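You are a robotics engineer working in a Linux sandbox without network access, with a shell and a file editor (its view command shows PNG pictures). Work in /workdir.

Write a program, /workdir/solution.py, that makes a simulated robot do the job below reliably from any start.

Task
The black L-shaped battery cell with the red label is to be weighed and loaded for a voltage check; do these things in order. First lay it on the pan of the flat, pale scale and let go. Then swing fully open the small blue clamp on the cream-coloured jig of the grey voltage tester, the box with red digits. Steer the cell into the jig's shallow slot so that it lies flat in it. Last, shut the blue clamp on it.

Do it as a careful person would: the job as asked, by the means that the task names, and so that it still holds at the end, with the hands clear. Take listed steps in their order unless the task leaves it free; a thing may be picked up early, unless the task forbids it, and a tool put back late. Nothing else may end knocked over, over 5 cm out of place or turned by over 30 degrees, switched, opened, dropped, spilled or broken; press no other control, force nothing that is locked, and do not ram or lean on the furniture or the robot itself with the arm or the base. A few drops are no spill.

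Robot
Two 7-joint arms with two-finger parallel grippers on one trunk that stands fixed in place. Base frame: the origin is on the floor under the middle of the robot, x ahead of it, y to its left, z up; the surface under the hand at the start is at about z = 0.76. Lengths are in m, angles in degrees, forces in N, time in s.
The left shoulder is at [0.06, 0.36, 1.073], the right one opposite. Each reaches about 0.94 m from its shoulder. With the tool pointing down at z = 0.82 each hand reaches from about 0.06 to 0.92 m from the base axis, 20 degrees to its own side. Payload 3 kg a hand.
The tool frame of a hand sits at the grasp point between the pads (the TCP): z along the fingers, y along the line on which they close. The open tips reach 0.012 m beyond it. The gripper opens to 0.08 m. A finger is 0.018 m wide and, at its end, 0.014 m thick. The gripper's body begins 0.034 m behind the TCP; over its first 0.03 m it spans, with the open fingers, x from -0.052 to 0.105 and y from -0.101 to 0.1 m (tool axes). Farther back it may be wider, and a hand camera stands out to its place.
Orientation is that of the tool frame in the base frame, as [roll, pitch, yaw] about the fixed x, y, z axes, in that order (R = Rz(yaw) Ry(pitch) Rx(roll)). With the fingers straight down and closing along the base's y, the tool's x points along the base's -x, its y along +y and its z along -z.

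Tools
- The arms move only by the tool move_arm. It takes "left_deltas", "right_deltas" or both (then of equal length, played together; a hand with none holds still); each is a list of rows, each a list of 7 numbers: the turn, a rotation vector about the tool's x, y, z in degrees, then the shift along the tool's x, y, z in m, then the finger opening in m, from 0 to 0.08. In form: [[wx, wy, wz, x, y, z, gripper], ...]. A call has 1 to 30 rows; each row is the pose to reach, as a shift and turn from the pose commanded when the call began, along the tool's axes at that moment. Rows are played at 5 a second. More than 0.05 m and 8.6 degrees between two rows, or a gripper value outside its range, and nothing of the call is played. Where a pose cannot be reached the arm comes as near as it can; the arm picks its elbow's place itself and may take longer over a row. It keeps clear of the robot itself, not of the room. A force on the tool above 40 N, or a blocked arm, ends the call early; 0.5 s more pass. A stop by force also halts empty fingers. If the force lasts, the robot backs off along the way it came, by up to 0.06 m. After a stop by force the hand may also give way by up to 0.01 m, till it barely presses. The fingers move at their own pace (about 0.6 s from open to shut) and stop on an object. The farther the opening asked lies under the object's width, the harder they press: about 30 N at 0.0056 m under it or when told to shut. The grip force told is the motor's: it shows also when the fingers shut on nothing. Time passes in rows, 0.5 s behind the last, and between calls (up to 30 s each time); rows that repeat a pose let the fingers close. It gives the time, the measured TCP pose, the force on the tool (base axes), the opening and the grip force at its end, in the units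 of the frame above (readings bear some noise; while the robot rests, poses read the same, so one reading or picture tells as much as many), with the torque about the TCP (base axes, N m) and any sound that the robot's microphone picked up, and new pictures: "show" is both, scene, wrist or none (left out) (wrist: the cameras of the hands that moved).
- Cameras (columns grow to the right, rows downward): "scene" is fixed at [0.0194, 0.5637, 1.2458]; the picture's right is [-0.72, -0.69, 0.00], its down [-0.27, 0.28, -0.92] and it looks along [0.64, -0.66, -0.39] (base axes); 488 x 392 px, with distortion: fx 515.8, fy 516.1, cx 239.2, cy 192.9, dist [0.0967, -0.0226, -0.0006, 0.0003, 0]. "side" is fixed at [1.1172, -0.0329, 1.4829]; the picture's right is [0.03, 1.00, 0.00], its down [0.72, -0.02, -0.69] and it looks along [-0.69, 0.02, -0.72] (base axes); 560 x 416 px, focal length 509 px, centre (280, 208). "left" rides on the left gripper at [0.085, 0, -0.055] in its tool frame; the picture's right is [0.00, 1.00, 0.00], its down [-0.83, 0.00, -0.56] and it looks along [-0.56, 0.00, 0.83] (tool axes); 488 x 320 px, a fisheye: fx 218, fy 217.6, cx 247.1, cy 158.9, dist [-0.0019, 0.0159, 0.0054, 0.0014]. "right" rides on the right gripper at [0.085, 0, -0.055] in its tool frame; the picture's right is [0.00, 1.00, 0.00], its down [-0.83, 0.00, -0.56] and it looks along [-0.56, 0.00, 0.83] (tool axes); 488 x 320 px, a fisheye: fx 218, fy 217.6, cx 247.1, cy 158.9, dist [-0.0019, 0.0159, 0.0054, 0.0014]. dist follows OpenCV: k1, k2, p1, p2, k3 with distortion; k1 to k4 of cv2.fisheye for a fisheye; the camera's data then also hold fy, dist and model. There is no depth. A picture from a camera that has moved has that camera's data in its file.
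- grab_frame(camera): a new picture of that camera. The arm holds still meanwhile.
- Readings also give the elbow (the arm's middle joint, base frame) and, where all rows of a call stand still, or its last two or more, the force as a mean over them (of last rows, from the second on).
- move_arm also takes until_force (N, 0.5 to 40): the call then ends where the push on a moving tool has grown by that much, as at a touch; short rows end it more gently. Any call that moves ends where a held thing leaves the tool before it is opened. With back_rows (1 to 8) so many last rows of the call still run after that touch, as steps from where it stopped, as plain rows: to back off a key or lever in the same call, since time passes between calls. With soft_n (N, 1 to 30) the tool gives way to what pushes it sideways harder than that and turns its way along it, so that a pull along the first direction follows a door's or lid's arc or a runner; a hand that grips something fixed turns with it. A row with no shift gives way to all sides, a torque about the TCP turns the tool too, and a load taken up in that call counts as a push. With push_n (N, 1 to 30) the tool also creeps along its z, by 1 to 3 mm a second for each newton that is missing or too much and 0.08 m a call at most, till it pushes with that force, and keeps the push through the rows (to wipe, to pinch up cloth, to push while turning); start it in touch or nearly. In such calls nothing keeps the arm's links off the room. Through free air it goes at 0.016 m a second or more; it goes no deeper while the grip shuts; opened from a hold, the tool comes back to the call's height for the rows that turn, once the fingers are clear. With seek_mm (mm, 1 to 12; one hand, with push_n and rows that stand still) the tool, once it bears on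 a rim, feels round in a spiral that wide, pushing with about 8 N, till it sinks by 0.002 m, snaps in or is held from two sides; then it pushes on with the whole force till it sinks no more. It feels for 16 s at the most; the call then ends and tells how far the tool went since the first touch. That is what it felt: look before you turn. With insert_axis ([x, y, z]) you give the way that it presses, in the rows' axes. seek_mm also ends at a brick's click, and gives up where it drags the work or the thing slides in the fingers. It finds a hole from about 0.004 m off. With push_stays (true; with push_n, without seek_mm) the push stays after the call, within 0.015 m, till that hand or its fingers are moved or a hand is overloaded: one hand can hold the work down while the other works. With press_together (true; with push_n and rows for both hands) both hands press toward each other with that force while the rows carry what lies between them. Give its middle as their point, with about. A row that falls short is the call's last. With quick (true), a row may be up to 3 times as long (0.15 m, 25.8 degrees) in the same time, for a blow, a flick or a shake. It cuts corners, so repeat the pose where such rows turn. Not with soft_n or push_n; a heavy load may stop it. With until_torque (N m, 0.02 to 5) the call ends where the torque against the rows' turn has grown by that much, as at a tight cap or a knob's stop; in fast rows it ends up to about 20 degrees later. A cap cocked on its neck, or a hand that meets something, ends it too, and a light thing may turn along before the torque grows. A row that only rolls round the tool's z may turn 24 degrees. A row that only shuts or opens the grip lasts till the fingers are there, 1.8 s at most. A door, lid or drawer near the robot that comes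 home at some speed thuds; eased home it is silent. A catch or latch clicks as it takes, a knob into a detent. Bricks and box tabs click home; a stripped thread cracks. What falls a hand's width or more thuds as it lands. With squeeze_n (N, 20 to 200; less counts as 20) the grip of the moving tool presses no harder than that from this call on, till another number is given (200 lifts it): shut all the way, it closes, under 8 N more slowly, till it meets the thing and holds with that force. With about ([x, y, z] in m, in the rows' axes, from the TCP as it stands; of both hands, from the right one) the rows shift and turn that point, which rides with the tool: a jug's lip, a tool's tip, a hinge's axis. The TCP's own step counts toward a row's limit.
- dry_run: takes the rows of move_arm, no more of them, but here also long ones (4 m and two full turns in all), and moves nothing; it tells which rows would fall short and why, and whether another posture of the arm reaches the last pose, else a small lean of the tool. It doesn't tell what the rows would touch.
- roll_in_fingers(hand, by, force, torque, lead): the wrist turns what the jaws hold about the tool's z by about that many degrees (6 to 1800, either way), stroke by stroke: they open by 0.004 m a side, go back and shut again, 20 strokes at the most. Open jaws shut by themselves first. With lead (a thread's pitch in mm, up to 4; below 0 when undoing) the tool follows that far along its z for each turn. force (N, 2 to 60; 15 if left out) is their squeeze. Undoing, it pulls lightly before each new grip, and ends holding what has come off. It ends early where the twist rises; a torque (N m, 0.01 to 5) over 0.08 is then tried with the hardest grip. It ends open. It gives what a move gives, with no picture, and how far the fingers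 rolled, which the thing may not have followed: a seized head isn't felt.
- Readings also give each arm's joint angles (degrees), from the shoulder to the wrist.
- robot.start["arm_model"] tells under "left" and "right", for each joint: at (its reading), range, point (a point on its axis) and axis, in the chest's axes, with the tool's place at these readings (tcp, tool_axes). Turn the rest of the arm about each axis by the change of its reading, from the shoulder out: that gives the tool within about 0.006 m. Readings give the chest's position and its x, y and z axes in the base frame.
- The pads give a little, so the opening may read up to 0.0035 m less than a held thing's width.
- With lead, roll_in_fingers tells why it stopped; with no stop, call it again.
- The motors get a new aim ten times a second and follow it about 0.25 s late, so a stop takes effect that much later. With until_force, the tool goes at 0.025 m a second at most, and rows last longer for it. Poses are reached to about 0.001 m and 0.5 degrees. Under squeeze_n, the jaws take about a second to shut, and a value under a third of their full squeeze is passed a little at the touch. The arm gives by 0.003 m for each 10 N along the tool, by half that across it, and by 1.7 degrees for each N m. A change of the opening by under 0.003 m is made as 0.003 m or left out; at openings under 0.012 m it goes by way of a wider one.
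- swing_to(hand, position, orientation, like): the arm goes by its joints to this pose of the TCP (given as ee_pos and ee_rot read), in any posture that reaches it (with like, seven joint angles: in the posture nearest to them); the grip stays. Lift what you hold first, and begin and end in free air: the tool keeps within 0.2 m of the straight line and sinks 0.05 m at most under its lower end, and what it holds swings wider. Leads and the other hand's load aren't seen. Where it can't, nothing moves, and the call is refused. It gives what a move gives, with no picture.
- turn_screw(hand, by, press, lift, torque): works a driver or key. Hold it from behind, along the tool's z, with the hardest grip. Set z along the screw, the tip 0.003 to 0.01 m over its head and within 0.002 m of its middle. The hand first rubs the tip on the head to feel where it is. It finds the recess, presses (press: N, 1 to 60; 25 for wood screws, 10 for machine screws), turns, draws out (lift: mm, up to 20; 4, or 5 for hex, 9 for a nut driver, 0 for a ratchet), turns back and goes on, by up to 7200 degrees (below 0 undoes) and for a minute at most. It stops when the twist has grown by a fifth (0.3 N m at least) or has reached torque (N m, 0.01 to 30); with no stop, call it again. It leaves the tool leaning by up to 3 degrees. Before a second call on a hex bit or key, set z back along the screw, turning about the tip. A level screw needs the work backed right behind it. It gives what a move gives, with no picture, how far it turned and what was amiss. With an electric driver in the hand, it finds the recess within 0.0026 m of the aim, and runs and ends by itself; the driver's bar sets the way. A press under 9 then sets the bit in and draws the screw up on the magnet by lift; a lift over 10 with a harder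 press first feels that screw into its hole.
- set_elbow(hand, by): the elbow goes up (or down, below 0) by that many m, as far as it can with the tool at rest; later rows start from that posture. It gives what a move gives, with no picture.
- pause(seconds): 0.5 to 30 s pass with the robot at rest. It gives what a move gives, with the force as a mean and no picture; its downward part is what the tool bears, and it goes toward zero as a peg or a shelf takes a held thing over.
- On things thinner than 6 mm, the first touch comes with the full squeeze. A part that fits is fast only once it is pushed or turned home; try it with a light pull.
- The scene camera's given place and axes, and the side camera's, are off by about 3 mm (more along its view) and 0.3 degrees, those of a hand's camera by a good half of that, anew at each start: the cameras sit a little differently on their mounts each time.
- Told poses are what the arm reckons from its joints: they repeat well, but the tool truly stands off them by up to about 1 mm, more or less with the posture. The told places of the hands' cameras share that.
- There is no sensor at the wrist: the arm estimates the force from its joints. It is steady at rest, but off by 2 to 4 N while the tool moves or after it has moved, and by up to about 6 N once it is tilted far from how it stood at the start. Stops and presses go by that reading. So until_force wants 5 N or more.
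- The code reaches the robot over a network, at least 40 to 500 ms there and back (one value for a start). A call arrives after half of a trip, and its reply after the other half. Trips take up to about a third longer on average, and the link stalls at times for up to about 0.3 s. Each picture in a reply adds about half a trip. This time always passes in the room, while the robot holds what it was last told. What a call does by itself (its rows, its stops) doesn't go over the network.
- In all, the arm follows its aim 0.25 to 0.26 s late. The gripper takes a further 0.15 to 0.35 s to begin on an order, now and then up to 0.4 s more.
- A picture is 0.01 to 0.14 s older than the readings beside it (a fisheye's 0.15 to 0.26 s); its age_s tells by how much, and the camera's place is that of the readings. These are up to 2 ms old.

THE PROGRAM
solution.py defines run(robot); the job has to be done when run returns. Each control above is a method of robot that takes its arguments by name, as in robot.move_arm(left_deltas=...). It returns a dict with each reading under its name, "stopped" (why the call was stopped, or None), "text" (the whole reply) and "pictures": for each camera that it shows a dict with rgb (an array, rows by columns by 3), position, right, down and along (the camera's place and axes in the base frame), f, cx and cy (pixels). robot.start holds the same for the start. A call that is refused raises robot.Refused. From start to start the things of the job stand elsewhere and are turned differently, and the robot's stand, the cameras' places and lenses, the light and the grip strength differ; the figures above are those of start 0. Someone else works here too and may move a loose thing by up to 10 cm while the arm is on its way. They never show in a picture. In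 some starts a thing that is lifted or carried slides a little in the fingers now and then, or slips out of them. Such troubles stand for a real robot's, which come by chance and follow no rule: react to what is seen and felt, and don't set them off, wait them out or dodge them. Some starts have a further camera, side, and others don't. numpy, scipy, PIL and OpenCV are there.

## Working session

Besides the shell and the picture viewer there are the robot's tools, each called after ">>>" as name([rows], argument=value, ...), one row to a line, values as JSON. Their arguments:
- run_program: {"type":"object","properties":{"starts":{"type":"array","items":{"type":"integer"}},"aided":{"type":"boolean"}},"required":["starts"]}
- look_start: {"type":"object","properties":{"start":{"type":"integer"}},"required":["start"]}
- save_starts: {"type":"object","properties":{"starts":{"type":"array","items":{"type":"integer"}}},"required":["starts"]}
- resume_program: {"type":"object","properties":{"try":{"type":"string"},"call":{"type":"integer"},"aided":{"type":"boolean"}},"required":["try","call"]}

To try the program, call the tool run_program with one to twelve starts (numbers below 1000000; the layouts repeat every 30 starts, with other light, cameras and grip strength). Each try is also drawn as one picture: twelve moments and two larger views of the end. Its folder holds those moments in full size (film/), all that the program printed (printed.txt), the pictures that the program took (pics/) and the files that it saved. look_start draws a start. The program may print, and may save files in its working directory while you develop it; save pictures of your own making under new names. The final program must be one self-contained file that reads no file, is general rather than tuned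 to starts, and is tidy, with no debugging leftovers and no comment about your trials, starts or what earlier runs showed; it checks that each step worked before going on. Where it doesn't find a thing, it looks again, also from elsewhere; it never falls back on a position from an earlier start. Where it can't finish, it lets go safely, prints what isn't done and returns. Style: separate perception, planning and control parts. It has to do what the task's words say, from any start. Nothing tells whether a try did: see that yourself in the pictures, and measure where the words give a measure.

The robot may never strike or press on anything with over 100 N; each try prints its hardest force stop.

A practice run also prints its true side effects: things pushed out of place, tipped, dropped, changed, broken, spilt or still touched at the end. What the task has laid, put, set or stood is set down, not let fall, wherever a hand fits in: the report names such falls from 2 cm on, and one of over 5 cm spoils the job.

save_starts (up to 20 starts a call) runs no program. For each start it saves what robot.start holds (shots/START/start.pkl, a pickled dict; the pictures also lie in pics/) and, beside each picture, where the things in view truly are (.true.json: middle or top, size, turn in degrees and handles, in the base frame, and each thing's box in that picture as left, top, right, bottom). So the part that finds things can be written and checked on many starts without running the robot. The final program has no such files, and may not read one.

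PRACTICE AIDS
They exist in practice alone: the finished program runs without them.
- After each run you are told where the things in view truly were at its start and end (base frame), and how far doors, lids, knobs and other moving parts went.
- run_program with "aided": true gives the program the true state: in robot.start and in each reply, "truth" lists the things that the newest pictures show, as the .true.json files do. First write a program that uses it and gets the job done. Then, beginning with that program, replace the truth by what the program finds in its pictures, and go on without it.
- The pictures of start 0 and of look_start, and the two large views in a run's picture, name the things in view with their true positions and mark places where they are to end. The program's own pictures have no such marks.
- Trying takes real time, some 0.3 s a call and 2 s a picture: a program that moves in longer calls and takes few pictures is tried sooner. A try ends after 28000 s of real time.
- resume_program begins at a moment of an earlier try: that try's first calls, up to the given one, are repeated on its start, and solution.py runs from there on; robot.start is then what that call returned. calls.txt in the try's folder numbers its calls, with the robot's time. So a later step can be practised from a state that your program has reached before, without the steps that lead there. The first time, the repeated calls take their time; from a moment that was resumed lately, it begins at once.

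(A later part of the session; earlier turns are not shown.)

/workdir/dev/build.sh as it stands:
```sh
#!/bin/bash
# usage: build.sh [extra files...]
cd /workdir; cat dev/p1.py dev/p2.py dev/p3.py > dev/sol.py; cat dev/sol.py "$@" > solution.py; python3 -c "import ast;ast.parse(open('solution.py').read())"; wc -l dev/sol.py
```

>>> run_program(starts=[109,110,111,112,113,114,115,116,117,118,120,132])

```text
start 109: the program ran to its end; ended at 234 s after 124 calls; force stops 0; side effects: none; picture: runs/029_start109/film.png
truly, at the start (base frame, m): red-flagged battery cell middle [0.426, -0.109, 0.762], turned -101.0 degrees; small steel-top scale pan top [0.668, 0.175, 0.778], turned -90.0 degrees; blue tester clamp middle [0.648, -0.211, 0.796], turned to -0.0 degrees (shut 0.0, open 62.0); tester jig top [0.6, -0.18, 0.778], turned -90.0 degrees; gauge zero key middle [0.569, 0.0, 0.921], slid to -0.0 (shut 0.0, open 0.002); orange gauge lifter middle [0.588, 0.025, 0.828], slid to -0.0 (shut 0.0, open 0.02); small steel-top scale tare button middle [0.564, 0.12, 0.779], slid to -0.0 (shut 0.0, open 0.002); thickness gauge middle [0.625, 0.0, 0.855], turned -90.0 degrees; small steel-top scale middle [0.65, 0.175, 0.769], turned -90.0 degrees; battery cell middle [0.375, -0.575, 0.862], turned -88.0 degrees; battery cell middle [0.474, -0.573, 0.862], turned -89.0 degrees; cell tabs middle [0.457, -0.147, 0.762], turned to -0.0 degrees (shut 0.0, open 20.0); tester power switch middle [0.687, -0.128, 0.801], turned to 22.0 degrees (shut -22.0, open 22.0); cell tabs middle [0.413, -0.605, 0.863], turned to 17.4 degrees (shut 0.0, open 20.0); battery cell middle [0.276, -0.578, 0.862], turned -89.0 degrees; cell tabs middle [0.512,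 -0.603, 0.863], turned to 17.4 degrees (shut 0.0, open 20.0)
truly, at the end (base frame, m): red-flagged battery cell middle [0.6, -0.18, 0.78], turned -89.0 degrees; small steel-top scale pan top [0.668, 0.175, 0.778], turned -90.0 degrees; blue tester clamp middle [0.648, -0.211, 0.796], turned to 0.8 degrees (shut 0.0, open 62.0); tester jig top [0.6, -0.18, 0.778], turned -90.0 degrees; cell tray middle [0.376, -0.637, 0.861], turned -89.0 degrees; cell tabs middle [0.314, -0.607, 0.863], turned to 17.4 degrees (shut 0.0, open 20.0); battery cell middle [0.375, -0.575, 0.862], turned -88.0 degrees; cell tabs middle [0.413, -0.605, 0.863], turned to 17.4 degrees (shut 0.0, open 20.0); cell tray middle [0.376, -0.637, 0.852], turned -89.0 degrees; battery cell middle [0.276, -0.578, 0.862], turned -89.0 degrees; cell tray middle [0.376, -0.637, 0.842], turned -89.0 degrees; battery cell middle [0.474, -0.573, 0.862], turned -89.0 degrees; cell tabs middle [0.317, -0.731, 0.863], turned to 12.7 degrees (shut 0.0, open 20.0); battery cell middle [0.279, -0.701, 0.862], turned -89.0 degrees; cell tray middle [0.376, -0.637, 0.833], turned -89.0 degrees; battery cell middle [0.477, -0.697, 0.862], turned -89.0 degrees
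truly, parts that move: blue tester clamp turns from 0 (shut) to 62 (open) degrees: -0 at the start, -0 to 62 on the way, 0.8 at the end; gauge zero key slides from 0 (shut) to 2 (open) mm: -0 at the start, -0 to -0 on the way, -0 at the end; orange gauge lifter slides from 0 (shut) to 20 (open) mm: -0 at the start, -0 to -0 on the way, -0 at the end; small steel-top scale tare button slides from 0 (shut) to 2 (open) mm: -0 at the start, -0 to -0 on the way, -0 at the end; cell tabs turns from 0 (shut) to 20 (open) degrees: -0 at the start, -0 to -0 on the way, -0 at the end; tester power switch turns from -22 (shut) to 22 (open) degrees: 22 at the start, 22 to 22 on the way, 22 at the end; cell tabs turns from 0 (shut) to 20 (open) degrees: 17.4 at the start, 17.4 to 17.4 on the way, 17.4 at the end; cell tabs turns from 0 (shut) to 20 (open) degrees: 17.4 at the start, 17.4 to 17.4 on the way, 17.4 at the end
Done: find the cell, the scale and the jig
Done: lay the cell on the scale
Done: open the clamp
Done: lay the cell in the slot
Done: shut the clamp on the cell

start 110: the program ran to its end; ended at 212 s after 107 calls; force stops 0; side effects: none; picture: runs/029_start110/film.png
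truly, at the start (base frame, m): red-flagged battery cell middle [0.432, 0.176, 0.762], turned 52.0 degrees; small steel-top scale pan top [0.718, 0.275, 0.778], turned -90.0 degrees; blue tester clamp middle [0.698, -0.111, 0.796], turned to -0.0 degrees (shut 0.0, open 62.0); tester jig top [0.65, -0.08, 0.778], turned -90.0 degrees; gauge zero key middle [0.62, 0.1, 0.921], slid to -0.0 (shut 0.0, open 0.002); orange gauge lifter middle [0.638, 0.125, 0.828], slid to -0.0 (shut 0.0, open 0.02); small steel-top scale tare button middle [0.614, 0.22, 0.779], slid to -0.0 (shut 0.0, open 0.002); thickness gauge middle [0.675, 0.1, 0.855], turned -90.0 degrees; battery cell middle [0.524, -0.473, 0.862], turned -89.0 degrees; battery cell middle [0.425, -0.475, 0.862], turned -88.0 degrees; cell tabs middle [0.463, -0.505, 0.863], turned to 17.4 degrees (shut 0.0, open 20.0); small steel-top scale middle [0.7, 0.275, 0.769], turned -90.0 degrees; cell tabs middle [0.562, -0.503, 0.863], turned to 17.4 degrees (shut 0.0, open 20.0); cell tabs middle [0.422, 0.223, 0.762], turned to -0.0 degrees (shut 0.0, open 20.0); battery cell middle [0.326, -0.478, 0.862], turned -89.0 degrees; cell tabs middle [0.364, -0.507, 0.863], turned to 17.4 degrees (shut 0.0, open 20.0)
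truly, at the end (base frame, m): red-flagged battery cell middle [0.651, -0.08, 0.78], turned -90.0 degrees; small steel-top scale pan top [0.718, 0.275, 0.778], turned -90.0 degrees; blue tester clamp middle [0.698, -0.111, 0.796], turned to 0.8 degrees (shut 0.0, open 62.0); tester jig top [0.65, -0.08, 0.778], turned -90.0 degrees; cell tabs middle [0.367, -0.631, 0.863], turned to 12.7 degrees (shut 0.0, open 20.0); battery cell middle [0.329, -0.601, 0.862], turned -89.0 degrees; cell tabs middle [0.364, -0.507, 0.863], turned to 17.4 degrees (shut 0.0, open 20.0); cell tray middle [0.426, -0.537, 0.861], turned -89.0 degrees; cell tray middle [0.426, -0.537, 0.852], turned -89.0 degrees; battery cell middle [0.326, -0.478, 0.862], turned -89.0 degrees; cell tray middle [0.426, -0.537, 0.842], turned -89.0 degrees; battery cell middle [0.425, -0.475, 0.862], turned -88.0 degrees; cell tabs middle [0.463, -0.505, 0.863], turned to 17.4 degrees (shut 0.0, open 20.0); battery cell middle [0.527, -0.597, 0.862], turned -89.0 degrees; cell tray middle [0.426, -0.537, 0.833], turned -89.0 degrees; cell tray middle [0.426, -0.537, 0.823], turned -89.0 degrees
truly, parts that move: blue tester clamp turns from 0 (shut) to 62 (open) degrees: -0 at the start, -0 to 62 on the way, 0.8 at the end; gauge zero key slides from 0 (shut) to 2 (open) mm: -0 at the start, -0 to -0 on the way, -0 at the end; orange gauge lifter slides from 0 (shut) to 20 (open) mm: -0 at the start, -0 to -0 on the way, -0 at the end; small steel-top scale tare button slides from 0 (shut) to 2 (open) mm: -0 at the start, -0 to -0 on the way, -0 at the end; cell tabs turns from 0 (shut) to 20 (open) degrees: 17.4 at the start, 17.4 to 17.4 on the way, 17.4 at the end; cell tabs turns from 0 (shut) to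 20 (open) degrees: 17.4 at the start, 17.4 to 17.4 on the way, 17.4 at the end; cell tabs turns from 0 (shut) to 20 (open) degrees: -0 at the start, -0 to -0 on the way, -0 at the end; cell tabs turns from 0 (shut) to 20 (open) degrees: 17.4 at the start, 17.4 to 17.4 on the way, 17.4 at the end
Done: find the cell, the scale and the jig
Done: lay the cell on the scale
Done: open the clamp
Done: lay the cell in the slot
Done: shut the clamp on the cell

start 111: the program ran to its end; ended at 212 s after 112 calls; force stops 0; side effects: none; picture: runs/029_start111/film.png
truly, at the start (base frame, m): red-flagged battery cell middle [0.402, 0.091, 0.762], turned -69.0 degrees; small steel-top scale pan top [0.718, 0.225, 0.778], turned -90.0 degrees; blue tester clamp middle [0.698, -0.161, 0.796], turned to -0.0 degrees (shut 0.0, open 62.0); tester jig top [0.65, -0.13, 0.778], turned -90.0 degrees; gauge zero key middle [0.619, 0.05, 0.921], slid to -0.0 (shut 0.0, open 0.002); battery cell middle [0.524, -0.523, 0.862], turned -89.0 degrees; cell tabs middle [0.562, -0.553, 0.863], turned to 17.4 degrees (shut 0.0, open 20.0); orange gauge lifter middle [0.638, 0.075, 0.828], slid to -0.0 (shut 0.0, open 0.02); battery cell middle [0.425, -0.525, 0.862], turned -88.0 degrees; cell tabs middle [0.463, -0.555, 0.863], turned to 17.4 degrees (shut 0.0, open 20.0); small steel-top scale tare button middle [0.614, 0.17, 0.779], slid to -0.0 (shut 0.0, open 0.002); thickness gauge middle [0.675, 0.05, 0.855], turned -90.0 degrees; cell tray middle [0.426, -0.587, 0.861], turned -89.0 degrees; cell tabs middle [0.364, -0.557, 0.863], turned to 17.4 degrees (shut 0.0, open 20.0); cell tray middle [0.426, -0.587, 0.852], turned -89.0 degrees; cell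 tray middle [0.426, -0.587, 0.842], turned -89.0 degrees
truly, at the end (base frame, m): red-flagged battery cell middle [0.651, -0.13, 0.78], turned -89.0 degrees; small steel-top scale pan top [0.718, 0.225, 0.778], turned -90.0 degrees; blue tester clamp middle [0.698, -0.161, 0.796], turned to 0.8 degrees (shut 0.0, open 62.0); tester jig top [0.65, -0.13, 0.778], turned -90.0 degrees; battery cell middle [0.33, -0.651, 0.862], turned -89.0 degrees; cell tabs middle [0.364, -0.557, 0.863], turned to 17.4 degrees (shut 0.0, open 20.0); cell tabs middle [0.368, -0.681, 0.863], turned to 12.7 degrees (shut 0.0, open 20.0); cell tray middle [0.426, -0.587, 0.861], turned -89.0 degrees; battery cell middle [0.327, -0.527, 0.862], turned -88.0 degrees; cell tray middle [0.426, -0.587, 0.852], turned -89.0 degrees; battery cell middle [0.425, -0.525, 0.862], turned -88.0 degrees; cell tabs middle [0.463, -0.555, 0.863], turned to 17.4 degrees (shut 0.0, open 20.0); cell tray middle [0.426, -0.587, 0.842], turned -89.0 degrees; cell tray middle [0.426, -0.587, 0.833], turned -89.0 degrees; cell tray middle [0.426, -0.587, 0.823], turned -89.0 degrees; battery cell middle [0.527, -0.647, 0.862], turned -89.0 degrees
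truly, parts that move: blue tester clamp turns from 0 (shut) to 62 (open) degrees: -0 at the start, -0 to 62 on the way, 0.8 at the end; gauge zero key slides from 0 (shut) to 2 (open) mm: -0 at the start, -0 to -0 on the way, -0 at the end; cell tabs turns from 0 (shut) to 20 (open) degrees: 17.4 at the start, 17.4 to 17.4 on the way, 17.4 at the end; orange gauge lifter slides from 0 (shut) to 20 (open) mm: -0 at the start, -0 to -0 on the way, -0 at the end; cell tabs turns from 0 (shut) to 20 (open) degrees: 17.4 at the start, 17.4 to 17.4 on the way, 17.4 at the end; small steel-top scale tare button slides from 0 (shut) to 2 (open) mm: -0 at the start, -0 to -0 on the way, -0 at the end; cell tabs turns from 0 (shut) to 20 (open) degrees: 17.4 at the start, 17.4 to 17.4 on the way, 17.4 at the end; cell tabs turns from 0 (shut) to 20 (open) degrees: -0 at the start, -0 to -0 on the way, -0 at the end
Done: find the cell, the scale and the jig
Done: lay the cell on the scale
Done: open the clamp
Done: lay the cell in the slot
Done: shut the clamp on the cell

start 112: the program ran to its end; ended at 252 s after 110 calls; force stops 0; side effects: none; picture: runs/029_start112/film.png
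truly, at the start (base frame, m): red-flagged battery cell middle [0.381, 0.052, 0.762], turned -56.0 degrees; small steel-top scale pan top [0.718, 0.175, 0.778], turned -90.0 degrees; blue tester clamp middle [0.698, -0.211, 0.796], turned to -0.0 degrees (shut 0.0, open 62.0); tester jig top [0.65, -0.18, 0.778], turned -90.0 degrees; gauge zero key middle [0.619, 0.0, 0.921], slid to -0.0 (shut 0.0, open 0.002); orange gauge lifter middle [0.638, 0.025, 0.828], slid to -0.0 (shut 0.0, open 0.02); small steel-top scale tare button middle [0.614, 0.12, 0.779], slid to -0.0 (shut 0.0, open 0.002); thickness gauge middle [0.675, 0.0, 0.855], turned -90.0 degrees; small steel-top scale middle [0.7, 0.175, 0.769], turned -90.0 degrees; battery cell middle [0.524, -0.573, 0.862], turned -89.0 degrees; tester power switch middle [0.737, -0.128, 0.801], turned to 22.0 degrees (shut -22.0, open 22.0); cell tabs middle [0.429, 0.047, 0.762], turned to -0.0 degrees (shut 0.0, open 20.0); battery cell middle [0.425, -0.575, 0.862], turned -88.0 degrees; cell tabs middle [0.562, -0.603, 0.863], turned to 17.4 degrees (shut 0.0, open 20.0); cell tabs middle [0.463, -0.605, 0.863], turned to 17.4 degrees (shut 0.0, open 20.0); cell tabs middle [0.364, -0.607, 0.863], turned to 17.4 degrees (shut 0.0, open 20.0)
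truly, at the end (base frame, m): red-flagged battery cell middle [0.65, -0.18, 0.78], turned -90.0 degrees; small steel-top scale pan top [0.718, 0.175, 0.778], turned -90.0 degrees; blue tester clamp middle [0.698, -0.211, 0.796], turned to 0.8 degrees (shut 0.0, open 62.0); tester jig top [0.65, -0.18, 0.778], turned -90.0 degrees; cell tabs middle [0.364, -0.607, 0.863], turned to 17.4 degrees (shut 0.0, open 20.0); battery cell middle [0.326, -0.578, 0.862], turned -89.0 degrees; battery cell middle [0.425, -0.575, 0.862], turned -88.0 degrees; cell tray middle [0.426, -0.637, 0.861], turned -89.0 degrees; battery cell middle [0.329, -0.701, 0.862], turned -89.0 degrees; cell tray middle [0.426, -0.637, 0.852], turned -89.0 degrees; cell tabs middle [0.463, -0.605, 0.863], turned to 17.4 degrees (shut 0.0, open 20.0); cell tabs middle [0.367, -0.731, 0.863], turned to 12.7 degrees (shut 0.0, open 20.0); cell tray middle [0.426, -0.637, 0.842], turned -89.0 degrees; cell tray middle [0.426, -0.637, 0.833], turned -89.0 degrees; cell tray middle [0.426, -0.637, 0.823], turned -89.0 degrees; battery cell middle [0.524, -0.573, 0.862], turned -89.0 degrees
truly, parts that move: blue tester clamp turns from 0 (shut) to 62 (open) degrees: -0 at the start, -0 to 62 on the way, 0.8 at the end; gauge zero key slides from 0 (shut) to 2 (open) mm: -0 at the start, -0 to -0 on the way, -0 at the end; orange gauge lifter slides from 0 (shut) to 20 (open) mm: -0 at the start, -0 to -0 on the way, -0 at the end; small steel-top scale tare button slides from 0 (shut) to 2 (open) mm: -0 at the start, -0 to -0 on the way, -0 at the end; tester power switch turns from -22 (shut) to 22 (open) degrees: 22 at the start, 22 to 22 on the way, 22 at the end; cell tabs turns from 0 (shut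) to 20 (open) degrees: -0 at the start, -0 to -0 on the way, -0 at the end; cell tabs turns from 0 (shut) to 20 (open) degrees: 17.4 at the start, 17.4 to 17.4 on the way, 17.4 at the end; cell tabs turns from 0 (shut) to 20 (open) degrees: 17.4 at the start, 17.4 to 17.4 on the way, 17.4 at the end
Done: find the cell, the scale and the jig
Done: lay the cell on the scale
Done: open the clamp
Done: lay the cell in the slot
Done: shut the clamp on the cell

start 113: the program ran to its end; ended at 231 s after 110 calls; force stops 0; side effects: none; picture: runs/029_start113/film.png
truly, at the start (base frame, m): red-flagged battery cell middle [0.338, -0.175, 0.762], turned -171.0 degrees; small steel-top scale pan top [0.668, 0.175, 0.778], turned -90.0 degrees; blue tester clamp middle [0.648, -0.211, 0.796], turned to -0.0 degrees (shut 0.0, open 62.0); tester jig top [0.6, -0.18, 0.778], turned -90.0 degrees; gauge zero key middle [0.569, 0.0, 0.921], slid to -0.0 (shut 0.0, open 0.002); orange gauge lifter middle [0.588, 0.025, 0.828], slid to -0.0 (shut 0.0, open 0.02); cell tabs middle [0.313, -0.217, 0.762], turned to -0.0 degrees (shut 0.0, open 20.0); battery cell middle [0.474, -0.573, 0.862], turned -89.0 degrees; battery cell middle [0.375, -0.575, 0.862], turned -88.0 degrees; small steel-top scale tare button middle [0.564, 0.12, 0.779], slid to -0.0 (shut 0.0, open 0.002); thickness gauge middle [0.625, 0.0, 0.855], turned -90.0 degrees; cell tabs middle [0.413, -0.605, 0.863], turned to 17.4 degrees (shut 0.0, open 20.0); cell tabs middle [0.512, -0.603, 0.863], turned to 17.4 degrees (shut 0.0, open 20.0); battery cell middle [0.276, -0.578, 0.862], turned -89.0 degrees; cell tabs middle [0.314, -0.607, 0.863], turned to 17.4 degrees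 (shut 0.0, open 20.0); cell tray middle [0.376, -0.637, 0.861], turned -89.0 degrees
truly, at the end (base frame, m): red-flagged battery cell middle [0.6, -0.18, 0.78], turned -90.0 degrees; small steel-top scale pan top [0.668, 0.175, 0.778], turned -90.0 degrees; blue tester clamp middle [0.648, -0.211, 0.796], turned to 0.8 degrees (shut 0.0, open 62.0); tester jig top [0.6, -0.18, 0.778], turned -90.0 degrees; cell tray middle [0.376, -0.637, 0.861], turned -89.0 degrees; cell tabs middle [0.314, -0.607, 0.863], turned to 17.4 degrees (shut 0.0, open 20.0); battery cell middle [0.375, -0.575, 0.862], turned -88.0 degrees; cell tabs middle [0.413, -0.605, 0.863], turned to 17.4 degrees (shut 0.0, open 20.0); cell tray middle [0.376, -0.637, 0.852], turned -89.0 degrees; battery cell middle [0.276, -0.578, 0.862], turned -89.0 degrees; cell tray middle [0.376, -0.637, 0.842], turned -89.0 degrees; battery cell middle [0.474, -0.573, 0.862], turned -89.0 degrees; cell tabs middle [0.317, -0.731, 0.863], turned to 12.7 degrees (shut 0.0, open 20.0); battery cell middle [0.279, -0.701, 0.862], turned -89.0 degrees; cell tray middle [0.376, -0.637, 0.833], turned -89.0 degrees; battery cell middle [0.477, -0.697, 0.862], turned -89.0 degrees
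truly, parts that move: blue tester clamp turns from 0 (shut) to 62 (open) degrees: -0 at the start, -0 to 62 on the way, 0.8 at the end; gauge zero key slides from 0 (shut) to 2 (open) mm: -0 at the start, -0 to -0 on the way, -0 at the end; orange gauge lifter slides from 0 (shut) to 20 (open) mm: -0 at the start, -0 to -0 on the way, -0 at the end; cell tabs turns from 0 (shut) to 20 (open) degrees: -0 at the start, -0 to -0 on the way, -0 at the end; small steel-top scale tare button slides from 0 (shut) to 2 (open) mm: -0 at the start, -0 to -0 on the way, -0 at the end; cell tabs turns from 0 (shut) to 20 (open) degrees: 17.4 at the start, 17.4 to 17.4 on the way, 17.4 at the end; cell tabs turns from 0 (shut) to 20 (open) degrees: 17.4 at the start, 17.4 to 17.4 on the way, 17.4 at the end; cell tabs turns from 0 (shut) to 20 (open) degrees: 17.4 at the start, 17.4 to 17.4 on the way, 17.4 at the end
Done: find the cell, the scale and the jig
Done: lay the cell on the scale
Done: open the clamp
Done: lay the cell in the slot
Done: shut the clamp on the cell

start 114: the program ran to its end; ended at 232 s after 104 calls; force stops 0; side effects: none; picture: runs/029_start114/film.png
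truly, at the start (base frame, m): red-flagged battery cell middle [0.484, 0.151, 0.762], turned -139.0 degrees; small steel-top scale pan top [0.718, 0.175, 0.778], turned -90.0 degrees; blue tester clamp middle [0.698, -0.211, 0.796], turned to -0.0 degrees (shut 0.0, open 62.0); tester jig top [0.65, -0.18, 0.778], turned -90.0 degrees; gauge zero key middle [0.619, 0.0, 0.921], slid to -0.0 (shut 0.0, open 0.002); orange gauge lifter middle [0.638, 0.025, 0.828], slid to -0.0 (shut 0.0, open 0.02); small steel-top scale tare button middle [0.614, 0.12, 0.779], slid to -0.0 (shut 0.0, open 0.002); thickness gauge middle [0.675, 0.0, 0.855], turned -90.0 degrees; cell tabs middle [0.486, 0.103, 0.762], turned to -0.0 degrees (shut 0.0, open 20.0); small steel-top scale middle [0.7, 0.175, 0.769], turned -90.0 degrees; battery cell middle [0.524, -0.573, 0.862], turned -89.0 degrees; cell tabs middle [0.562, -0.603, 0.863], turned to 17.4 degrees (shut 0.0, open 20.0); battery cell middle [0.425, -0.575, 0.862], turned -88.0 degrees; cell tabs middle [0.463, -0.605, 0.863], turned to 17.4 degrees (shut 0.0, open 20.0); cell tray middle [0.426, -0.637, 0.861], turned -89.0 degrees; cell tray middle [0.426, -0.637, 0.852], turned -89.0 degrees
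truly, at the end (base frame, m): red-flagged battery cell middle [0.65, -0.179, 0.78], turned -90.0 degrees; small steel-top scale pan top [0.718, 0.175, 0.778], turned -90.0 degrees; blue tester clamp middle [0.698, -0.211, 0.796], turned to 0.8 degrees (shut 0.0, open 62.0); tester jig top [0.65, -0.18, 0.778], turned -90.0 degrees; cell tabs middle [0.364, -0.607, 0.863], turned to 17.4 degrees (shut 0.0, open 20.0); battery cell middle [0.326, -0.578, 0.862], turned -89.0 degrees; battery cell middle [0.425, -0.575, 0.862], turned -88.0 degrees; cell tray middle [0.426, -0.637, 0.861], turned -89.0 degrees; battery cell middle [0.329, -0.701, 0.862], turned -89.0 degrees; cell tray middle [0.426, -0.637, 0.852], turned -89.0 degrees; cell tabs middle [0.463, -0.605, 0.863], turned to 17.4 degrees (shut 0.0, open 20.0); cell tabs middle [0.367, -0.731, 0.863], turned to 12.7 degrees (shut 0.0, open 20.0); cell tray middle [0.426, -0.637, 0.842], turned -89.0 degrees; cell tray middle [0.426, -0.637, 0.833], turned -89.0 degrees; cell tray middle [0.426, -0.637, 0.823], turned -89.0 degrees; battery cell middle [0.524, -0.573, 0.862], turned -89.0 degrees
truly, parts that move: blue tester clamp turns from 0 (shut) to 62 (open) degrees: -0 at the start, -0 to 62 on the way, 0.8 at the end; gauge zero key slides from 0 (shut) to 2 (open) mm: -0 at the start, -0 to -0 on the way, -0 at the end; orange gauge lifter slides from 0 (shut) to 20 (open) mm: -0 at the start, -0 to -0 on the way, -0 at the end; small steel-top scale tare button slides from 0 (shut) to 2 (open) mm: -0 at the start, -0 to -0 on the way, -0 at the end; cell tabs turns from 0 (shut) to 20 (open) degrees: -0 at the start, -0 to -0 on the way, -0 at the end; cell tabs turns from 0 (shut) to 20 (open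) degrees: 17.4 at the start, 17.4 to 17.4 on the way, 17.4 at the end; cell tabs turns from 0 (shut) to 20 (open) degrees: 17.4 at the start, 17.4 to 17.4 on the way, 17.4 at the end; cell tabs turns from 0 (shut) to 20 (open) degrees: 17.4 at the start, 17.4 to 17.4 on the way, 17.4 at the end
Done: find the cell, the scale and the jig
Done: lay the cell on the scale
Done: open the clamp
Done: lay the cell in the slot
Done: shut the clamp on the cell

start 115: the program ran to its end; ended at 251 s after 123 calls; force stops 0; side effects: none; picture: runs/029_start115/film.png
truly, at the start (base frame, m): red-flagged battery cell middle [0.514, 0.266, 0.762], turned -125.0 degrees; small steel-top scale pan top [0.718, 0.225, 0.778], turned -90.0 degrees; blue tester clamp middle [0.698, -0.161, 0.796], turned to -0.0 degrees (shut 0.0, open 62.0); tester jig top [0.65, -0.13, 0.778], turned -90.0 degrees; gauge zero key middle [0.62, 0.05, 0.921], slid to -0.0 (shut 0.0, open 0.002); orange gauge lifter middle [0.638, 0.075, 0.828], slid to -0.0 (shut 0.0, open 0.02); small steel-top scale tare button middle [0.614, 0.17, 0.779], slid to -0.0 (shut 0.0, open 0.002); thickness gauge middle [0.675, 0.05, 0.855], turned -90.0 degrees; cell tabs middle [0.527, 0.219, 0.762], turned to -0.0 degrees (shut 0.0, open 20.0); small steel-top scale middle [0.7, 0.225, 0.769], turned -90.0 degrees; tester power switch middle [0.737, -0.078, 0.801], turned to 22.0 degrees (shut -22.0, open 22.0); battery cell middle [0.524, -0.523, 0.862], turned -89.0 degrees; cell tabs middle [0.562, -0.553, 0.863], turned to 17.4 degrees (shut 0.0, open 20.0); battery cell middle [0.425, -0.525, 0.862], turned -88.0 degrees; cell tabs middle [0.463, -0.555, 0.863], turned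 to 17.4 degrees (shut 0.0, open 20.0); red air valve middle [0.944, -0.18, 0.953], turned to 0.0 degrees (shut 0.0, open 90.0)
truly, at the end (base frame, m): red-flagged battery cell middle [0.65, -0.129, 0.78], turned -90.0 degrees; small steel-top scale pan top [0.718, 0.225, 0.778], turned -90.0 degrees; blue tester clamp middle [0.698, -0.161, 0.796], turned to 0.8 degrees (shut 0.0, open 62.0); tester jig top [0.65, -0.13, 0.778], turned -90.0 degrees; battery cell middle [0.329, -0.651, 0.862], turned -89.0 degrees; cell tabs middle [0.367, -0.681, 0.863], turned to 12.7 degrees (shut 0.0, open 20.0); cell tabs middle [0.364, -0.557, 0.863], turned to 17.4 degrees (shut 0.0, open 20.0); cell tray middle [0.426, -0.587, 0.861], turned -89.0 degrees; battery cell middle [0.326, -0.528, 0.862], turned -89.0 degrees; cell tray middle [0.426, -0.587, 0.852], turned -89.0 degrees; battery cell middle [0.425, -0.525, 0.862], turned -88.0 degrees; cell tabs middle [0.463, -0.555, 0.863], turned to 17.4 degrees (shut 0.0, open 20.0); cell tray middle [0.426, -0.587, 0.842], turned -89.0 degrees; cell tray middle [0.426, -0.587, 0.833], turned -89.0 degrees; cell tray middle [0.426, -0.587, 0.823], turned -89.0 degrees; battery cell middle [0.527, -0.647, 0.862], turned -89.0 degrees
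truly, parts that move: blue tester clamp turns from 0 (shut) to 62 (open) degrees: -0 at the start, -0 to 62 on the way, 0.8 at the end; gauge zero key slides from 0 (shut) to 2 (open) mm: -0 at the start, -0 to -0 on the way, -0 at the end; orange gauge lifter slides from 0 (shut) to 20 (open) mm: -0 at the start, -0 to -0 on the way, -0 at the end; small steel-top scale tare button slides from 0 (shut) to 2 (open) mm: -0 at the start, -0 to -0 on the way, -0 at the end; cell tabs turns from 0 (shut) to 20 (open) degrees: -0 at the start, -0 to -0 on the way, -0 at the end; tester power switch turns from -22 (shut) to 22 (open) degrees: 22 at the start, 22 to 22 on the way, 22 at the end; cell tabs turns from 0 (shut) to 20 (open) degrees: 17.4 at the start, 17.4 to 17.4 on the way, 17.4 at the end; cell tabs turns from 0 (shut) to 20 (open) degrees: 17.4 at the start, 17.4 to 17.4 on the way, 17.4 at the end
Done: find the cell, the scale and the jig
Done: lay the cell on the scale
Done: open the clamp
Done: lay the cell in the slot
Done: shut the clamp on the cell

start 116: the program ran to its end; ended at 237 s after 123 calls; force stops 0; side effects: none; picture: runs/029_start116/film.png
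truly, at the start (base frame, m): red-flagged battery cell middle [0.429, -0.064, 0.762], turned -45.0 degrees; small steel-top scale pan top [0.718, 0.225, 0.778], turned -90.0 degrees; blue tester clamp middle [0.698, -0.161, 0.796], turned to -0.0 degrees (shut 0.0, open 62.0); tester jig top [0.65, -0.13, 0.778], turned -90.0 degrees; gauge zero key middle [0.62, 0.05, 0.921], slid to -0.0 (shut 0.0, open 0.002); orange gauge lifter middle [0.638, 0.075, 0.828], slid to -0.0 (shut 0.0, open 0.02); small steel-top scale tare button middle [0.614, 0.17, 0.779], slid to -0.0 (shut 0.0, open 0.002); thickness gauge middle [0.675, 0.05, 0.855], turned -90.0 degrees; small steel-top scale middle [0.7, 0.225, 0.769], turned -90.0 degrees; battery cell middle [0.524, -0.523, 0.862], turned -89.0 degrees; battery cell middle [0.425, -0.525, 0.862], turned -88.0 degrees; cell tabs middle [0.463, -0.555, 0.863], turned to 17.4 degrees (shut 0.0, open 20.0); cell tabs middle [0.562, -0.553, 0.863], turned to 17.4 degrees (shut 0.0, open 20.0); cell tabs middle [0.477, -0.06, 0.762], turned to -0.0 degrees (shut 0.0, open 20.0); cell tabs middle [0.364, -0.557, 0.863], turned to 17.4 degrees (shut 0.0, open 20.0); battery cell middle [0.326, -0.528, 0.862], turned -89.0 degrees
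truly, at the end (base frame, m): red-flagged battery cell middle [0.65, -0.13, 0.78], turned -90.0 degrees; small steel-top scale pan top [0.718, 0.225, 0.778], turned -90.0 degrees; blue tester clamp middle [0.698, -0.161, 0.796], turned to 0.8 degrees (shut 0.0, open 62.0); tester jig top [0.65, -0.13, 0.778], turned -90.0 degrees; battery cell middle [0.329, -0.651, 0.862], turned -89.0 degrees; cell tabs middle [0.367, -0.681, 0.863], turned to 12.7 degrees (shut 0.0, open 20.0); cell tabs middle [0.364, -0.557, 0.863], turned to 17.4 degrees (shut 0.0, open 20.0); cell tray middle [0.426, -0.587, 0.861], turned -89.0 degrees; battery cell middle [0.326, -0.528, 0.862], turned -89.0 degrees; cell tray middle [0.426, -0.587, 0.852], turned -89.0 degrees; battery cell middle [0.425, -0.525, 0.862], turned -88.0 degrees; cell tabs middle [0.463, -0.555, 0.863], turned to 17.4 degrees (shut 0.0, open 20.0); cell tray middle [0.426, -0.587, 0.842], turned -89.0 degrees; cell tray middle [0.426, -0.587, 0.833], turned -89.0 degrees; cell tray middle [0.426, -0.587, 0.823], turned -89.0 degrees; battery cell middle [0.527, -0.647, 0.862], turned -89.0 degrees
truly, parts that move: blue tester clamp turns from 0 (shut) to 62 (open) degrees: -0 at the start, -0 to 62 on the way, 0.8 at the end; gauge zero key slides from 0 (shut) to 2 (open) mm: -0 at the start, -0 to -0 on the way, -0 at the end; orange gauge lifter slides from 0 (shut) to 20 (open) mm: -0 at the start, -0 to -0 on the way, -0 at the end; small steel-top scale tare button slides from 0 (shut) to 2 (open) mm: -0 at the start, -0 to -0 on the way, -0 at the end; cell tabs turns from 0 (shut) to 20 (open) degrees: 17.4 at the start, 17.4 to 17.4 on the way, 17.4 at the end; cell tabs turns from 0 (shut) to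 20 (open) degrees: 17.4 at the start, 17.4 to 17.4 on the way, 17.4 at the end; cell tabs turns from 0 (shut) to 20 (open) degrees: -0 at the start, -0 to -0 on the way, -0 at the end; cell tabs turns from 0 (shut) to 20 (open) degrees: 17.4 at the start, 17.4 to 17.4 on the way, 17.4 at the end
Done: find the cell, the scale and the jig
Done: lay the cell on the scale
Done: open the clamp
Done: lay the cell in the slot
Done: shut the clamp on the cell

start 117: the program ran to its end; ended at 235 s after 106 calls; force stops 0; side effects: none; picture: runs/029_start117/film.png
truly, at the start (base frame, m): red-flagged battery cell middle [0.424, -0.147, 0.762], turned -74.0 degrees; small steel-top scale pan top [0.718, 0.225, 0.778], turned -90.0 degrees; blue tester clamp middle [0.698, -0.161, 0.796], turned to -0.0 degrees (shut 0.0, open 62.0); tester jig top [0.65, -0.13, 0.778], turned -90.0 degrees; gauge zero key middle [0.62, 0.05, 0.921], slid to -0.0 (shut 0.0, open 0.002); orange gauge lifter middle [0.638, 0.075, 0.828], slid to -0.0 (shut 0.0, open 0.02); thickness gauge middle [0.675, 0.05, 0.855], turned -90.0 degrees; small steel-top scale tare button middle [0.614, 0.17, 0.779], slid to -0.0 (shut 0.0, open 0.002); cell tabs middle [0.468, -0.167, 0.762], turned to -0.0 degrees (shut 0.0, open 20.0); small steel-top scale middle [0.7, 0.225, 0.769], turned -90.0 degrees; battery cell middle [0.524, -0.523, 0.862], turned -89.0 degrees; tester power switch middle [0.737, -0.078, 0.801], turned to 22.0 degrees (shut -22.0, open 22.0); battery cell middle [0.425, -0.525, 0.862], turned -88.0 degrees; cell tabs middle [0.463, -0.555, 0.863], turned to 17.4 degrees (shut 0.0, open 20.0); cell tabs middle [0.562, -0.553, 0.863], turned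 to 17.4 degrees (shut 0.0, open 20.0); battery cell middle [0.326, -0.528, 0.862], turned -89.0 degrees
truly, at the end (base frame, m): red-flagged battery cell middle [0.65, -0.129, 0.78], turned -90.0 degrees; small steel-top scale pan top [0.718, 0.225, 0.778], turned -90.0 degrees; blue tester clamp middle [0.698, -0.161, 0.796], turned to 0.8 degrees (shut 0.0, open 62.0); tester jig top [0.65, -0.13, 0.778], turned -90.0 degrees; battery cell middle [0.329, -0.651, 0.862], turned -89.0 degrees; cell tabs middle [0.364, -0.557, 0.863], turned to 17.4 degrees (shut 0.0, open 20.0); cell tabs middle [0.367, -0.681, 0.863], turned to 12.7 degrees (shut 0.0, open 20.0); cell tray middle [0.426, -0.587, 0.861], turned -89.0 degrees; battery cell middle [0.326, -0.528, 0.862], turned -89.0 degrees; cell tray middle [0.426, -0.587, 0.852], turned -89.0 degrees; battery cell middle [0.425, -0.525, 0.862], turned -88.0 degrees; cell tabs middle [0.463, -0.555, 0.863], turned to 17.4 degrees (shut 0.0, open 20.0); cell tray middle [0.426, -0.587, 0.842], turned -89.0 degrees; cell tray middle [0.426, -0.587, 0.833], turned -89.0 degrees; cell tray middle [0.426, -0.587, 0.823], turned -89.0 degrees; battery cell middle [0.527, -0.647, 0.862], turned -89.0 degrees
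truly, parts that move: blue tester clamp turns from 0 (shut) to 62 (open) degrees: -0 at the start, -0 to 62 on the way, 0.8 at the end; gauge zero key slides from 0 (shut) to 2 (open) mm: -0 at the start, -0 to -0 on the way, -0 at the end; orange gauge lifter slides from 0 (shut) to 20 (open) mm: -0 at the start, -0 to -0 on the way, -0 at the end; small steel-top scale tare button slides from 0 (shut) to 2 (open) mm: -0 at the start, -0 to -0 on the way, -0 at the end; cell tabs turns from 0 (shut) to 20 (open) degrees: -0 at the start, -0 to -0 on the way, -0 at the end; tester power switch turns from -22 (shut) to 22 (open) degrees: 22 at the start, 22 to 22 on the way, 22 at the end; cell tabs turns from 0 (shut) to 20 (open) degrees: 17.4 at the start, 17.4 to 17.4 on the way, 17.4 at the end; cell tabs turns from 0 (shut) to 20 (open) degrees: 17.4 at the start, 17.4 to 17.4 on the way, 17.4 at the end
Done: find the cell, the scale and the jig
Done: lay the cell on the scale
Done: open the clamp
Done: lay the cell in the slot
Done: shut the clamp on the cell

start 118: the program ran to its end; ended at 261 s after 114 calls; force stops 0; side effects: none; picture: runs/029_start118/film.png
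truly, at the start (base frame, m): red-flagged battery cell middle [0.455, -0.138, 0.762], turned 35.0 degrees; small steel-top scale pan top [0.718, 0.175, 0.778], turned -90.0 degrees; blue tester clamp middle [0.698, -0.211, 0.796], turned to -0.0 degrees (shut 0.0, open 62.0); tester jig top [0.65, -0.18, 0.778], turned -90.0 degrees; gauge zero key middle [0.619, 0.0, 0.921], slid to -0.0 (shut 0.0, open 0.002); orange gauge lifter middle [0.638, 0.025, 0.828], slid to -0.0 (shut 0.0, open 0.02); battery cell middle [0.524, -0.573, 0.862], turned -89.0 degrees; cell tabs middle [0.562, -0.603, 0.863], turned to 17.4 degrees (shut 0.0, open 20.0); small steel-top scale tare button middle [0.614, 0.12, 0.779], slid to -0.0 (shut 0.0, open 0.002); thickness gauge middle [0.675, 0.0, 0.855], turned -90.0 degrees; cell tabs middle [0.459, -0.09, 0.762], turned to -0.0 degrees (shut 0.0, open 20.0); cell tabs middle [0.463, -0.605, 0.863], turned to 17.4 degrees (shut 0.0, open 20.0); battery cell middle [0.425, -0.575, 0.862], turned -88.0 degrees; battery cell middle [0.666, -0.564, 0.767], turned -88.0 degrees; tester power switch middle [0.737, -0.128, 0.801], turned to 22.0 degrees (shut -22.0, open 22.0); cell tray middle [0.426, -0.637, 0.861], turned -89.0 degrees
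truly, at the end (base frame, m): red-flagged battery cell middle [0.65, -0.179, 0.78], turned -90.0 degrees; small steel-top scale pan top [0.718, 0.175, 0.778], turned -90.0 degrees; blue tester clamp middle [0.698, -0.211, 0.796], turned to 0.8 degrees (shut 0.0, open 62.0); tester jig top [0.65, -0.18, 0.778], turned -90.0 degrees; cell tabs middle [0.364, -0.607, 0.863], turned to 17.4 degrees (shut 0.0, open 20.0); battery cell middle [0.327, -0.577, 0.862], turned -88.0 degrees; battery cell middle [0.425, -0.575, 0.862], turned -88.0 degrees; cell tray middle [0.426, -0.637, 0.861], turned -89.0 degrees; battery cell middle [0.33, -0.701, 0.862], turned -89.0 degrees; cell tray middle [0.426, -0.637, 0.852], turned -89.0 degrees; cell tabs middle [0.463, -0.605, 0.863], turned to 17.4 degrees (shut 0.0, open 20.0); cell tabs middle [0.368, -0.731, 0.863], turned to 12.7 degrees (shut 0.0, open 20.0); cell tray middle [0.426, -0.637, 0.842], turned -89.0 degrees; cell tray middle [0.426, -0.637, 0.833], turned -89.0 degrees; cell tray middle [0.426, -0.637, 0.823], turned -89.0 degrees; battery cell middle [0.524, -0.573, 0.862], turned -89.0 degrees
truly, parts that move: blue tester clamp turns from 0 (shut) to 62 (open) degrees: -0 at the start, -0 to 62 on the way, 0.8 at the end; gauge zero key slides from 0 (shut) to 2 (open) mm: -0 at the start, -0 to -0 on the way, -0 at the end; orange gauge lifter slides from 0 (shut) to 20 (open) mm: -0 at the start, -0 to -0 on the way, -0 at the end; cell tabs turns from 0 (shut) to 20 (open) degrees: 17.4 at the start, 17.4 to 17.4 on the way, 17.4 at the end; small steel-top scale tare button slides from 0 (shut) to 2 (open) mm: -0 at the start, -0 to -0 on the way, -0 at the end; cell tabs turns from 0 (shut) to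 20 (open) degrees: -0 at the start, -0 to -0 on the way, -0 at the end; cell tabs turns from 0 (shut) to 20 (open) degrees: 17.4 at the start, 17.4 to 17.4 on the way, 17.4 at the end; tester power switch turns from -22 (shut) to 22 (open) degrees: 22 at the start, 22 to 22 on the way, 22 at the end
Done: find the cell, the scale and the jig
Done: lay the cell on the scale
Done: open the clamp
Done: lay the cell in the slot
Done: shut the clamp on the cell

start 120: the program ran to its end; ended at 290 s after 125 calls; force stops 0; side effects: none; picture: runs/029_start120/film.png
truly, at the start (base frame, m): red-flagged battery cell middle [0.5, -0.006, 0.762], turned -119.0 degrees; small steel-top scale pan top [0.718, 0.225, 0.778], turned -90.0 degrees; blue tester clamp middle [0.698, -0.161, 0.796], turned to -0.0 degrees (shut 0.0, open 62.0); tester jig top [0.65, -0.13, 0.778], turned -90.0 degrees; gauge zero key middle [0.62, 0.05, 0.921], slid to -0.0 (shut 0.0, open 0.002); small steel-top scale tare button middle [0.614, 0.17, 0.779], slid to -0.0 (shut 0.0, open 0.002); orange gauge lifter middle [0.638, 0.075, 0.828], slid to -0.0 (shut 0.0, open 0.02); battery cell middle [0.524, -0.523, 0.862], turned -89.0 degrees; battery cell middle [0.425, -0.525, 0.862], turned -88.0 degrees; cell tabs middle [0.463, -0.555, 0.863], turned to 17.4 degrees (shut 0.0, open 20.0); cell tabs middle [0.562, -0.553, 0.863], turned to 17.4 degrees (shut 0.0, open 20.0); thickness gauge middle [0.675, 0.05, 0.855], turned -90.0 degrees; small steel-top scale middle [0.7, 0.225, 0.769], turned -90.0 degrees; cell tabs middle [0.364, -0.557, 0.863], turned to 17.4 degrees (shut 0.0, open 20.0); battery cell middle [0.326, -0.528, 0.862], turned -89.0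 degrees; cell tray middle [0.426, -0.587, 0.861], turned -89.0 degrees
truly, at the end (base frame, m): red-flagged battery cell middle [0.65, -0.13, 0.78], turned -89.0 degrees; small steel-top scale pan top [0.718, 0.225, 0.778], turned -90.0 degrees; blue tester clamp middle [0.698, -0.161, 0.796], turned to 0.8 degrees (shut 0.0, open 62.0); tester jig top [0.65, -0.13, 0.778], turned -90.0 degrees; battery cell middle [0.329, -0.651, 0.862], turned -89.0 degrees; cell tabs middle [0.367, -0.681, 0.863], turned to 12.7 degrees (shut 0.0, open 20.0); cell tabs middle [0.364, -0.557, 0.863], turned to 17.4 degrees (shut 0.0, open 20.0); cell tray middle [0.426, -0.587, 0.861], turned -89.0 degrees; battery cell middle [0.326, -0.528, 0.862], turned -89.0 degrees; battery cell middle [0.425, -0.525, 0.862], turned -88.0 degrees; cell tabs middle [0.463, -0.555, 0.863], turned to 17.4 degrees (shut 0.0, open 20.0); battery cell middle [0.527, -0.647, 0.862], turned -89.0 degrees; battery cell middle [0.524, -0.523, 0.862], turned -89.0 degrees; cell tray middle [0.426, -0.587, 0.804], turned -89.0 degrees; cell tray middle [0.426, -0.587, 0.795], turned -89.0 degrees; cell tabs middle [0.562, -0.553, 0.863], turned to 17.4 degrees (shut 0.0, open 20.0)
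truly, parts that move: blue tester clamp turns from 0 (shut) to 62 (open) degrees: -0 at the start, -0 to 62 on the way, 0.8 at the end; gauge zero key slides from 0 (shut) to 2 (open) mm: -0 at the start, -0 to -0 on the way, -0 at the end; small steel-top scale tare button slides from 0 (shut) to 2 (open) mm: -0 at the start, -0 to -0 on the way, -0 at the end; orange gauge lifter slides from 0 (shut) to 20 (open) mm: -0 at the start, -0 to -0 on the way, -0 at the end; cell tabs turns from 0 (shut) to 20 (open) degrees: 17.4 at the start, 17.4 to 17.4 on the way, 17.4 at the end; cell tabs turns from 0 (shut) to 20 (open) degrees: 17.4 at the start, 17.4 to 17.4 on the way, 17.4 at the end; cell tabs turns from 0 (shut) to 20 (open) degrees: 17.4 at the start, 17.4 to 17.4 on the way, 17.4 at the end; cell tabs turns from 0 (shut) to 20 (open) degrees: -0 at the start, -0 to -0 on the way, -0 at the end
Done: find the cell, the scale and the jig
Done: lay the cell on the scale
Done: open the clamp
Done: lay the cell in the slot
Done: shut the clamp on the cell

start 132: the program ran to its end; ended at 304 s after 145 calls; force stops 0; side effects: none; picture: runs/029_start132/film.png
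truly, at the start (base frame, m): red-flagged battery cell middle [0.379, 0.162, 0.762], turned 54.0 degrees; small steel-top scale pan top [0.718, 0.225, 0.778], turned -90.0 degrees; blue tester clamp middle [0.698, -0.161, 0.796], turned to -0.0 degrees (shut 0.0, open 62.0); tester jig top [0.65, -0.13, 0.778], turned -90.0 degrees; gauge zero key middle [0.62, 0.05, 0.921], slid to -0.0 (shut 0.0, open 0.002); orange gauge lifter middle [0.638, 0.075, 0.828], slid to -0.0 (shut 0.0, open 0.02); small steel-top scale tare button middle [0.614, 0.17, 0.779], slid to -0.0 (shut 0.0, open 0.002); thickness gauge middle [0.675, 0.05, 0.855], turned -90.0 degrees; small steel-top scale middle [0.7, 0.225, 0.769], turned -90.0 degrees; cell tabs middle [0.366, 0.209, 0.762], turned to -0.0 degrees (shut 0.0, open 20.0); tester power switch middle [0.737, -0.078, 0.801], turned to 22.0 degrees (shut -22.0, open 22.0); battery cell middle [0.524, -0.523, 0.862], turned -89.0 degrees; cell tabs middle [0.562, -0.553, 0.863], turned to 17.4 degrees (shut 0.0, open 20.0); battery cell middle [0.425, -0.525, 0.862], turned -88.0 degrees; cell tabs middle [0.463, -0.555, 0.863], turned to 17.4 degrees (shut 0.0, open 20.0); red air valve middle [0.944, -0.18, 0.953], turned to 0.0 degrees (shut 0.0, open 90.0)
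truly, at the end (base frame, m): red-flagged battery cell middle [0.65, -0.13, 0.78], turned -90.0 degrees; small steel-top scale pan top [0.718, 0.225, 0.778], turned -90.0 degrees; blue tester clamp middle [0.698, -0.161, 0.796], turned to 0.8 degrees (shut 0.0, open 62.0); tester jig top [0.65, -0.13, 0.778], turned -90.0 degrees; battery cell middle [0.329, -0.651, 0.862], turned -89.0 degrees; cell tabs middle [0.364, -0.557, 0.863], turned to 17.4 degrees (shut 0.0, open 20.0); cell tabs middle [0.367, -0.681, 0.863], turned to 12.7 degrees (shut 0.0, open 20.0); cell tray middle [0.426, -0.587, 0.861], turned -89.0 degrees; battery cell middle [0.326, -0.528, 0.862], turned -89.0 degrees; cell tray middle [0.426, -0.587, 0.852], turned -89.0 degrees; battery cell middle [0.425, -0.525, 0.862], turned -88.0 degrees; cell tabs middle [0.463, -0.555, 0.863], turned to 17.4 degrees (shut 0.0, open 20.0); cell tray middle [0.426, -0.587, 0.842], turned -89.0 degrees; cell tray middle [0.426, -0.587, 0.833], turned -89.0 degrees; cell tray middle [0.426, -0.587, 0.823], turned -89.0 degrees; battery cell middle [0.527, -0.647, 0.862], turned -89.0 degrees
truly, parts that move: blue tester clamp turns from 0 (shut) to 62 (open) degrees: -0 at the start, -0 to 62 on the way, 0.8 at the end; gauge zero key slides from 0 (shut) to 2 (open) mm: -0 at the start, -0 to -0 on the way, -0 at the end; orange gauge lifter slides from 0 (shut) to 20 (open) mm: -0 at the start, -0 to -0 on the way, -0 at the end; small steel-top scale tare button slides from 0 (shut) to 2 (open) mm: -0 at the start, -0 to -0 on the way, -0 at the end; cell tabs turns from 0 (shut) to 20 (open) degrees: -0 at the start, -0 to -0 on the way, -0 at the end; tester power switch turns from -22 (shut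) to 22 (open) degrees: 22 at the start, 22 to 22 on the way, 22 at the end; cell tabs turns from 0 (shut) to 20 (open) degrees: 17.4 at the start, 17.4 to 17.4 on the way, 17.4 at the end; cell tabs turns from 0 (shut) to 20 (open) degrees: 17.4 at the start, 17.4 to 17.4 on the way, 17.4 at the end
Done: find the cell, the scale and the jig
Done: lay the cell on the scale
Done: open the clamp
Done: lay the cell in the slot
Done: shut the clamp on the cell
```

```bash
cd /workdir; python3 dev/summ.py runs/029_* | sed 's/ swing//g'; dev/build.sh; awk 'length>100' solution.py; grep -cE 'open\(|pickle|truth|_log' solution.py; cp solution.py dev/final_candidate_2.py; md5sum solution.py; cat dev/summ.py
```

```text
029_start109 SURVEY g0 pick- g0 pick+ low0.77 pan+ cl1.0 cl62.0 g0 SLIP giveback pick- refind g0 pick+ line2 low0.80 slot+ cl61.0 <['heard: click']> cl0.0
029_start110 SURVEY g0 pick+ low0.37 pan+ cl0.0 cl62.0 g0 pick+ line2 low0.27 slot+ cl62.0 <['heard: click']> cl-1.0
029_start111 SURVEY g0 pick+ low0.77 pan+ cl2.0 cl62.0 g0 pick- g0 pick+ line2 low0.29 slot+ cl61.0 <['heard: click']> cl0.0
029_start112 SURVEY g0 pick+ low0.48 pan+ cl0.0 cl61.0 g0 pick+ line4 low0.73 slot+ cl62.0 <['heard: click']> cl-1.0
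029_start113 SURVEY g0 pick+ low0.45 pan+ cl-1.0 cl62.0 g0 pick+ line2 low0.48 slot+ cl62.0 <['heard: click']> cl0.0
029_start114 SURVEY g0 pick+ low0.24 pan+ cl1.0 cl62.0 g0 pick+ line2 low0.36 slot+ cl62.0 <['heard: click']> cl0.0
029_start115 SURVEY g2 pick+ aside low0.01 g0 pick+ low0.66 pan+ cl0.0 cl62.0 g0 pick+ line2 low0.42 slot+ cl62.0 <['heard: click']> cl-1.0
029_start116 SURVEY g0 pick+ low0.49 pan+ cl0.0 cl61.0 g0 pick+ SLIP giveback refind g0 pick+ line2 low-0.2 slot+ cl61.0 <['heard: click']> cl-1.0
029_start117 SURVEY g0 pick+ low0.33 pan+ cl1.0 cl61.0 g0 pick+ line2 low0.06 slot+ cl61.0 <['heard: click']> cl0.0
029_start118 SURVEY g0 pick+ low0.19 pan+ cl1.0 cl62.0 g0 pick- g0 pick+ line2 low0.49 slot+ cl62.0 <['heard: click']> cl0.0
029_start120 SURVEY g0 pick+ low0.56 pan+ cl1.0 cl62.0 g0 pick- g0 pick+ line7 low0.49 slot+ cl62.0 <['heard: click']> cl-1.0
029_start132 SURVEY g0 pick+ SLIP giveback refind g0 pick+ SLIP giveback refind g0 pick+ low0.52 pan+ cl0.0 cl62.0 g0 pick+ line3 low0.00 slot+ cl62.0 <['heard: click']> cl0.0
1193 dev/sol.py
0
7872f9a3e86fc816aca06ff3675f67ac  solution.py
import sys,re,glob
for d in sys.argv[1:]:
    L=open(d+'/log.txt').read().split('\n'); out=[]; looks=0; qmax=0
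    for l in L:
        m=re.match(r'< (\w+) .*-> (\S+)',l) or re.match(r'< (\w+) -> (\S+)',l)
        if l.startswith('=='): out.append('\n  '+l)
        if l.startswith('!!'): out.append('\n      '+l+' ')
        if 'SWING' in l: out.append('swing')
        if 'held thing' in l: out.append('SLIP')
        if 'F passed' in l: out.append('FORCE!')
        if re.search(r"\['",l): out.append('<'+l[l.index("['"):][:70]+'>')
        if l.startswith('> line_up'): looks=0
        if ' look ' in l: looks+=1
        if l.startswith('> '):
            k=l[2:]
            if k in('survey','give_back','put_aside','find_cell_again'): out.append({'survey':'SURVEY','give_back':'giveback','put_aside':'aside','find_cell_again':'refind'}[k])
        if not m: continue
        k,v=m.groups()
        if k=='choose_grip': out.append('g'+v)
        elif k=='pick': out.append('pick+' if v=='True' else 'pick-')
        elif k=='lower': out.append('low'+(v[:4] if v!='None' else 'NONE'))
        elif k=='line_up': out.append(f'line{looks}'+('' if v=='True' else '-'))
        elif k=='measure_clamp': out.append('cl'+v)
        elif k in('lies_on_pan','lies_in_slot'): out.append(k[8:]+('+' if v=='True' else '-'))
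        elif k=='grip_suits_slot' and v!='True': out.append('unsuit')
        elif v=='None' and k in('confirm','track','track_lying_cell','track_held_cell','find_cell','measure_mount'): out.append('NO:'+' '.join(l.split()[1:3])[:16])
    print(d.split('/')[-1],' '.join(out))
```

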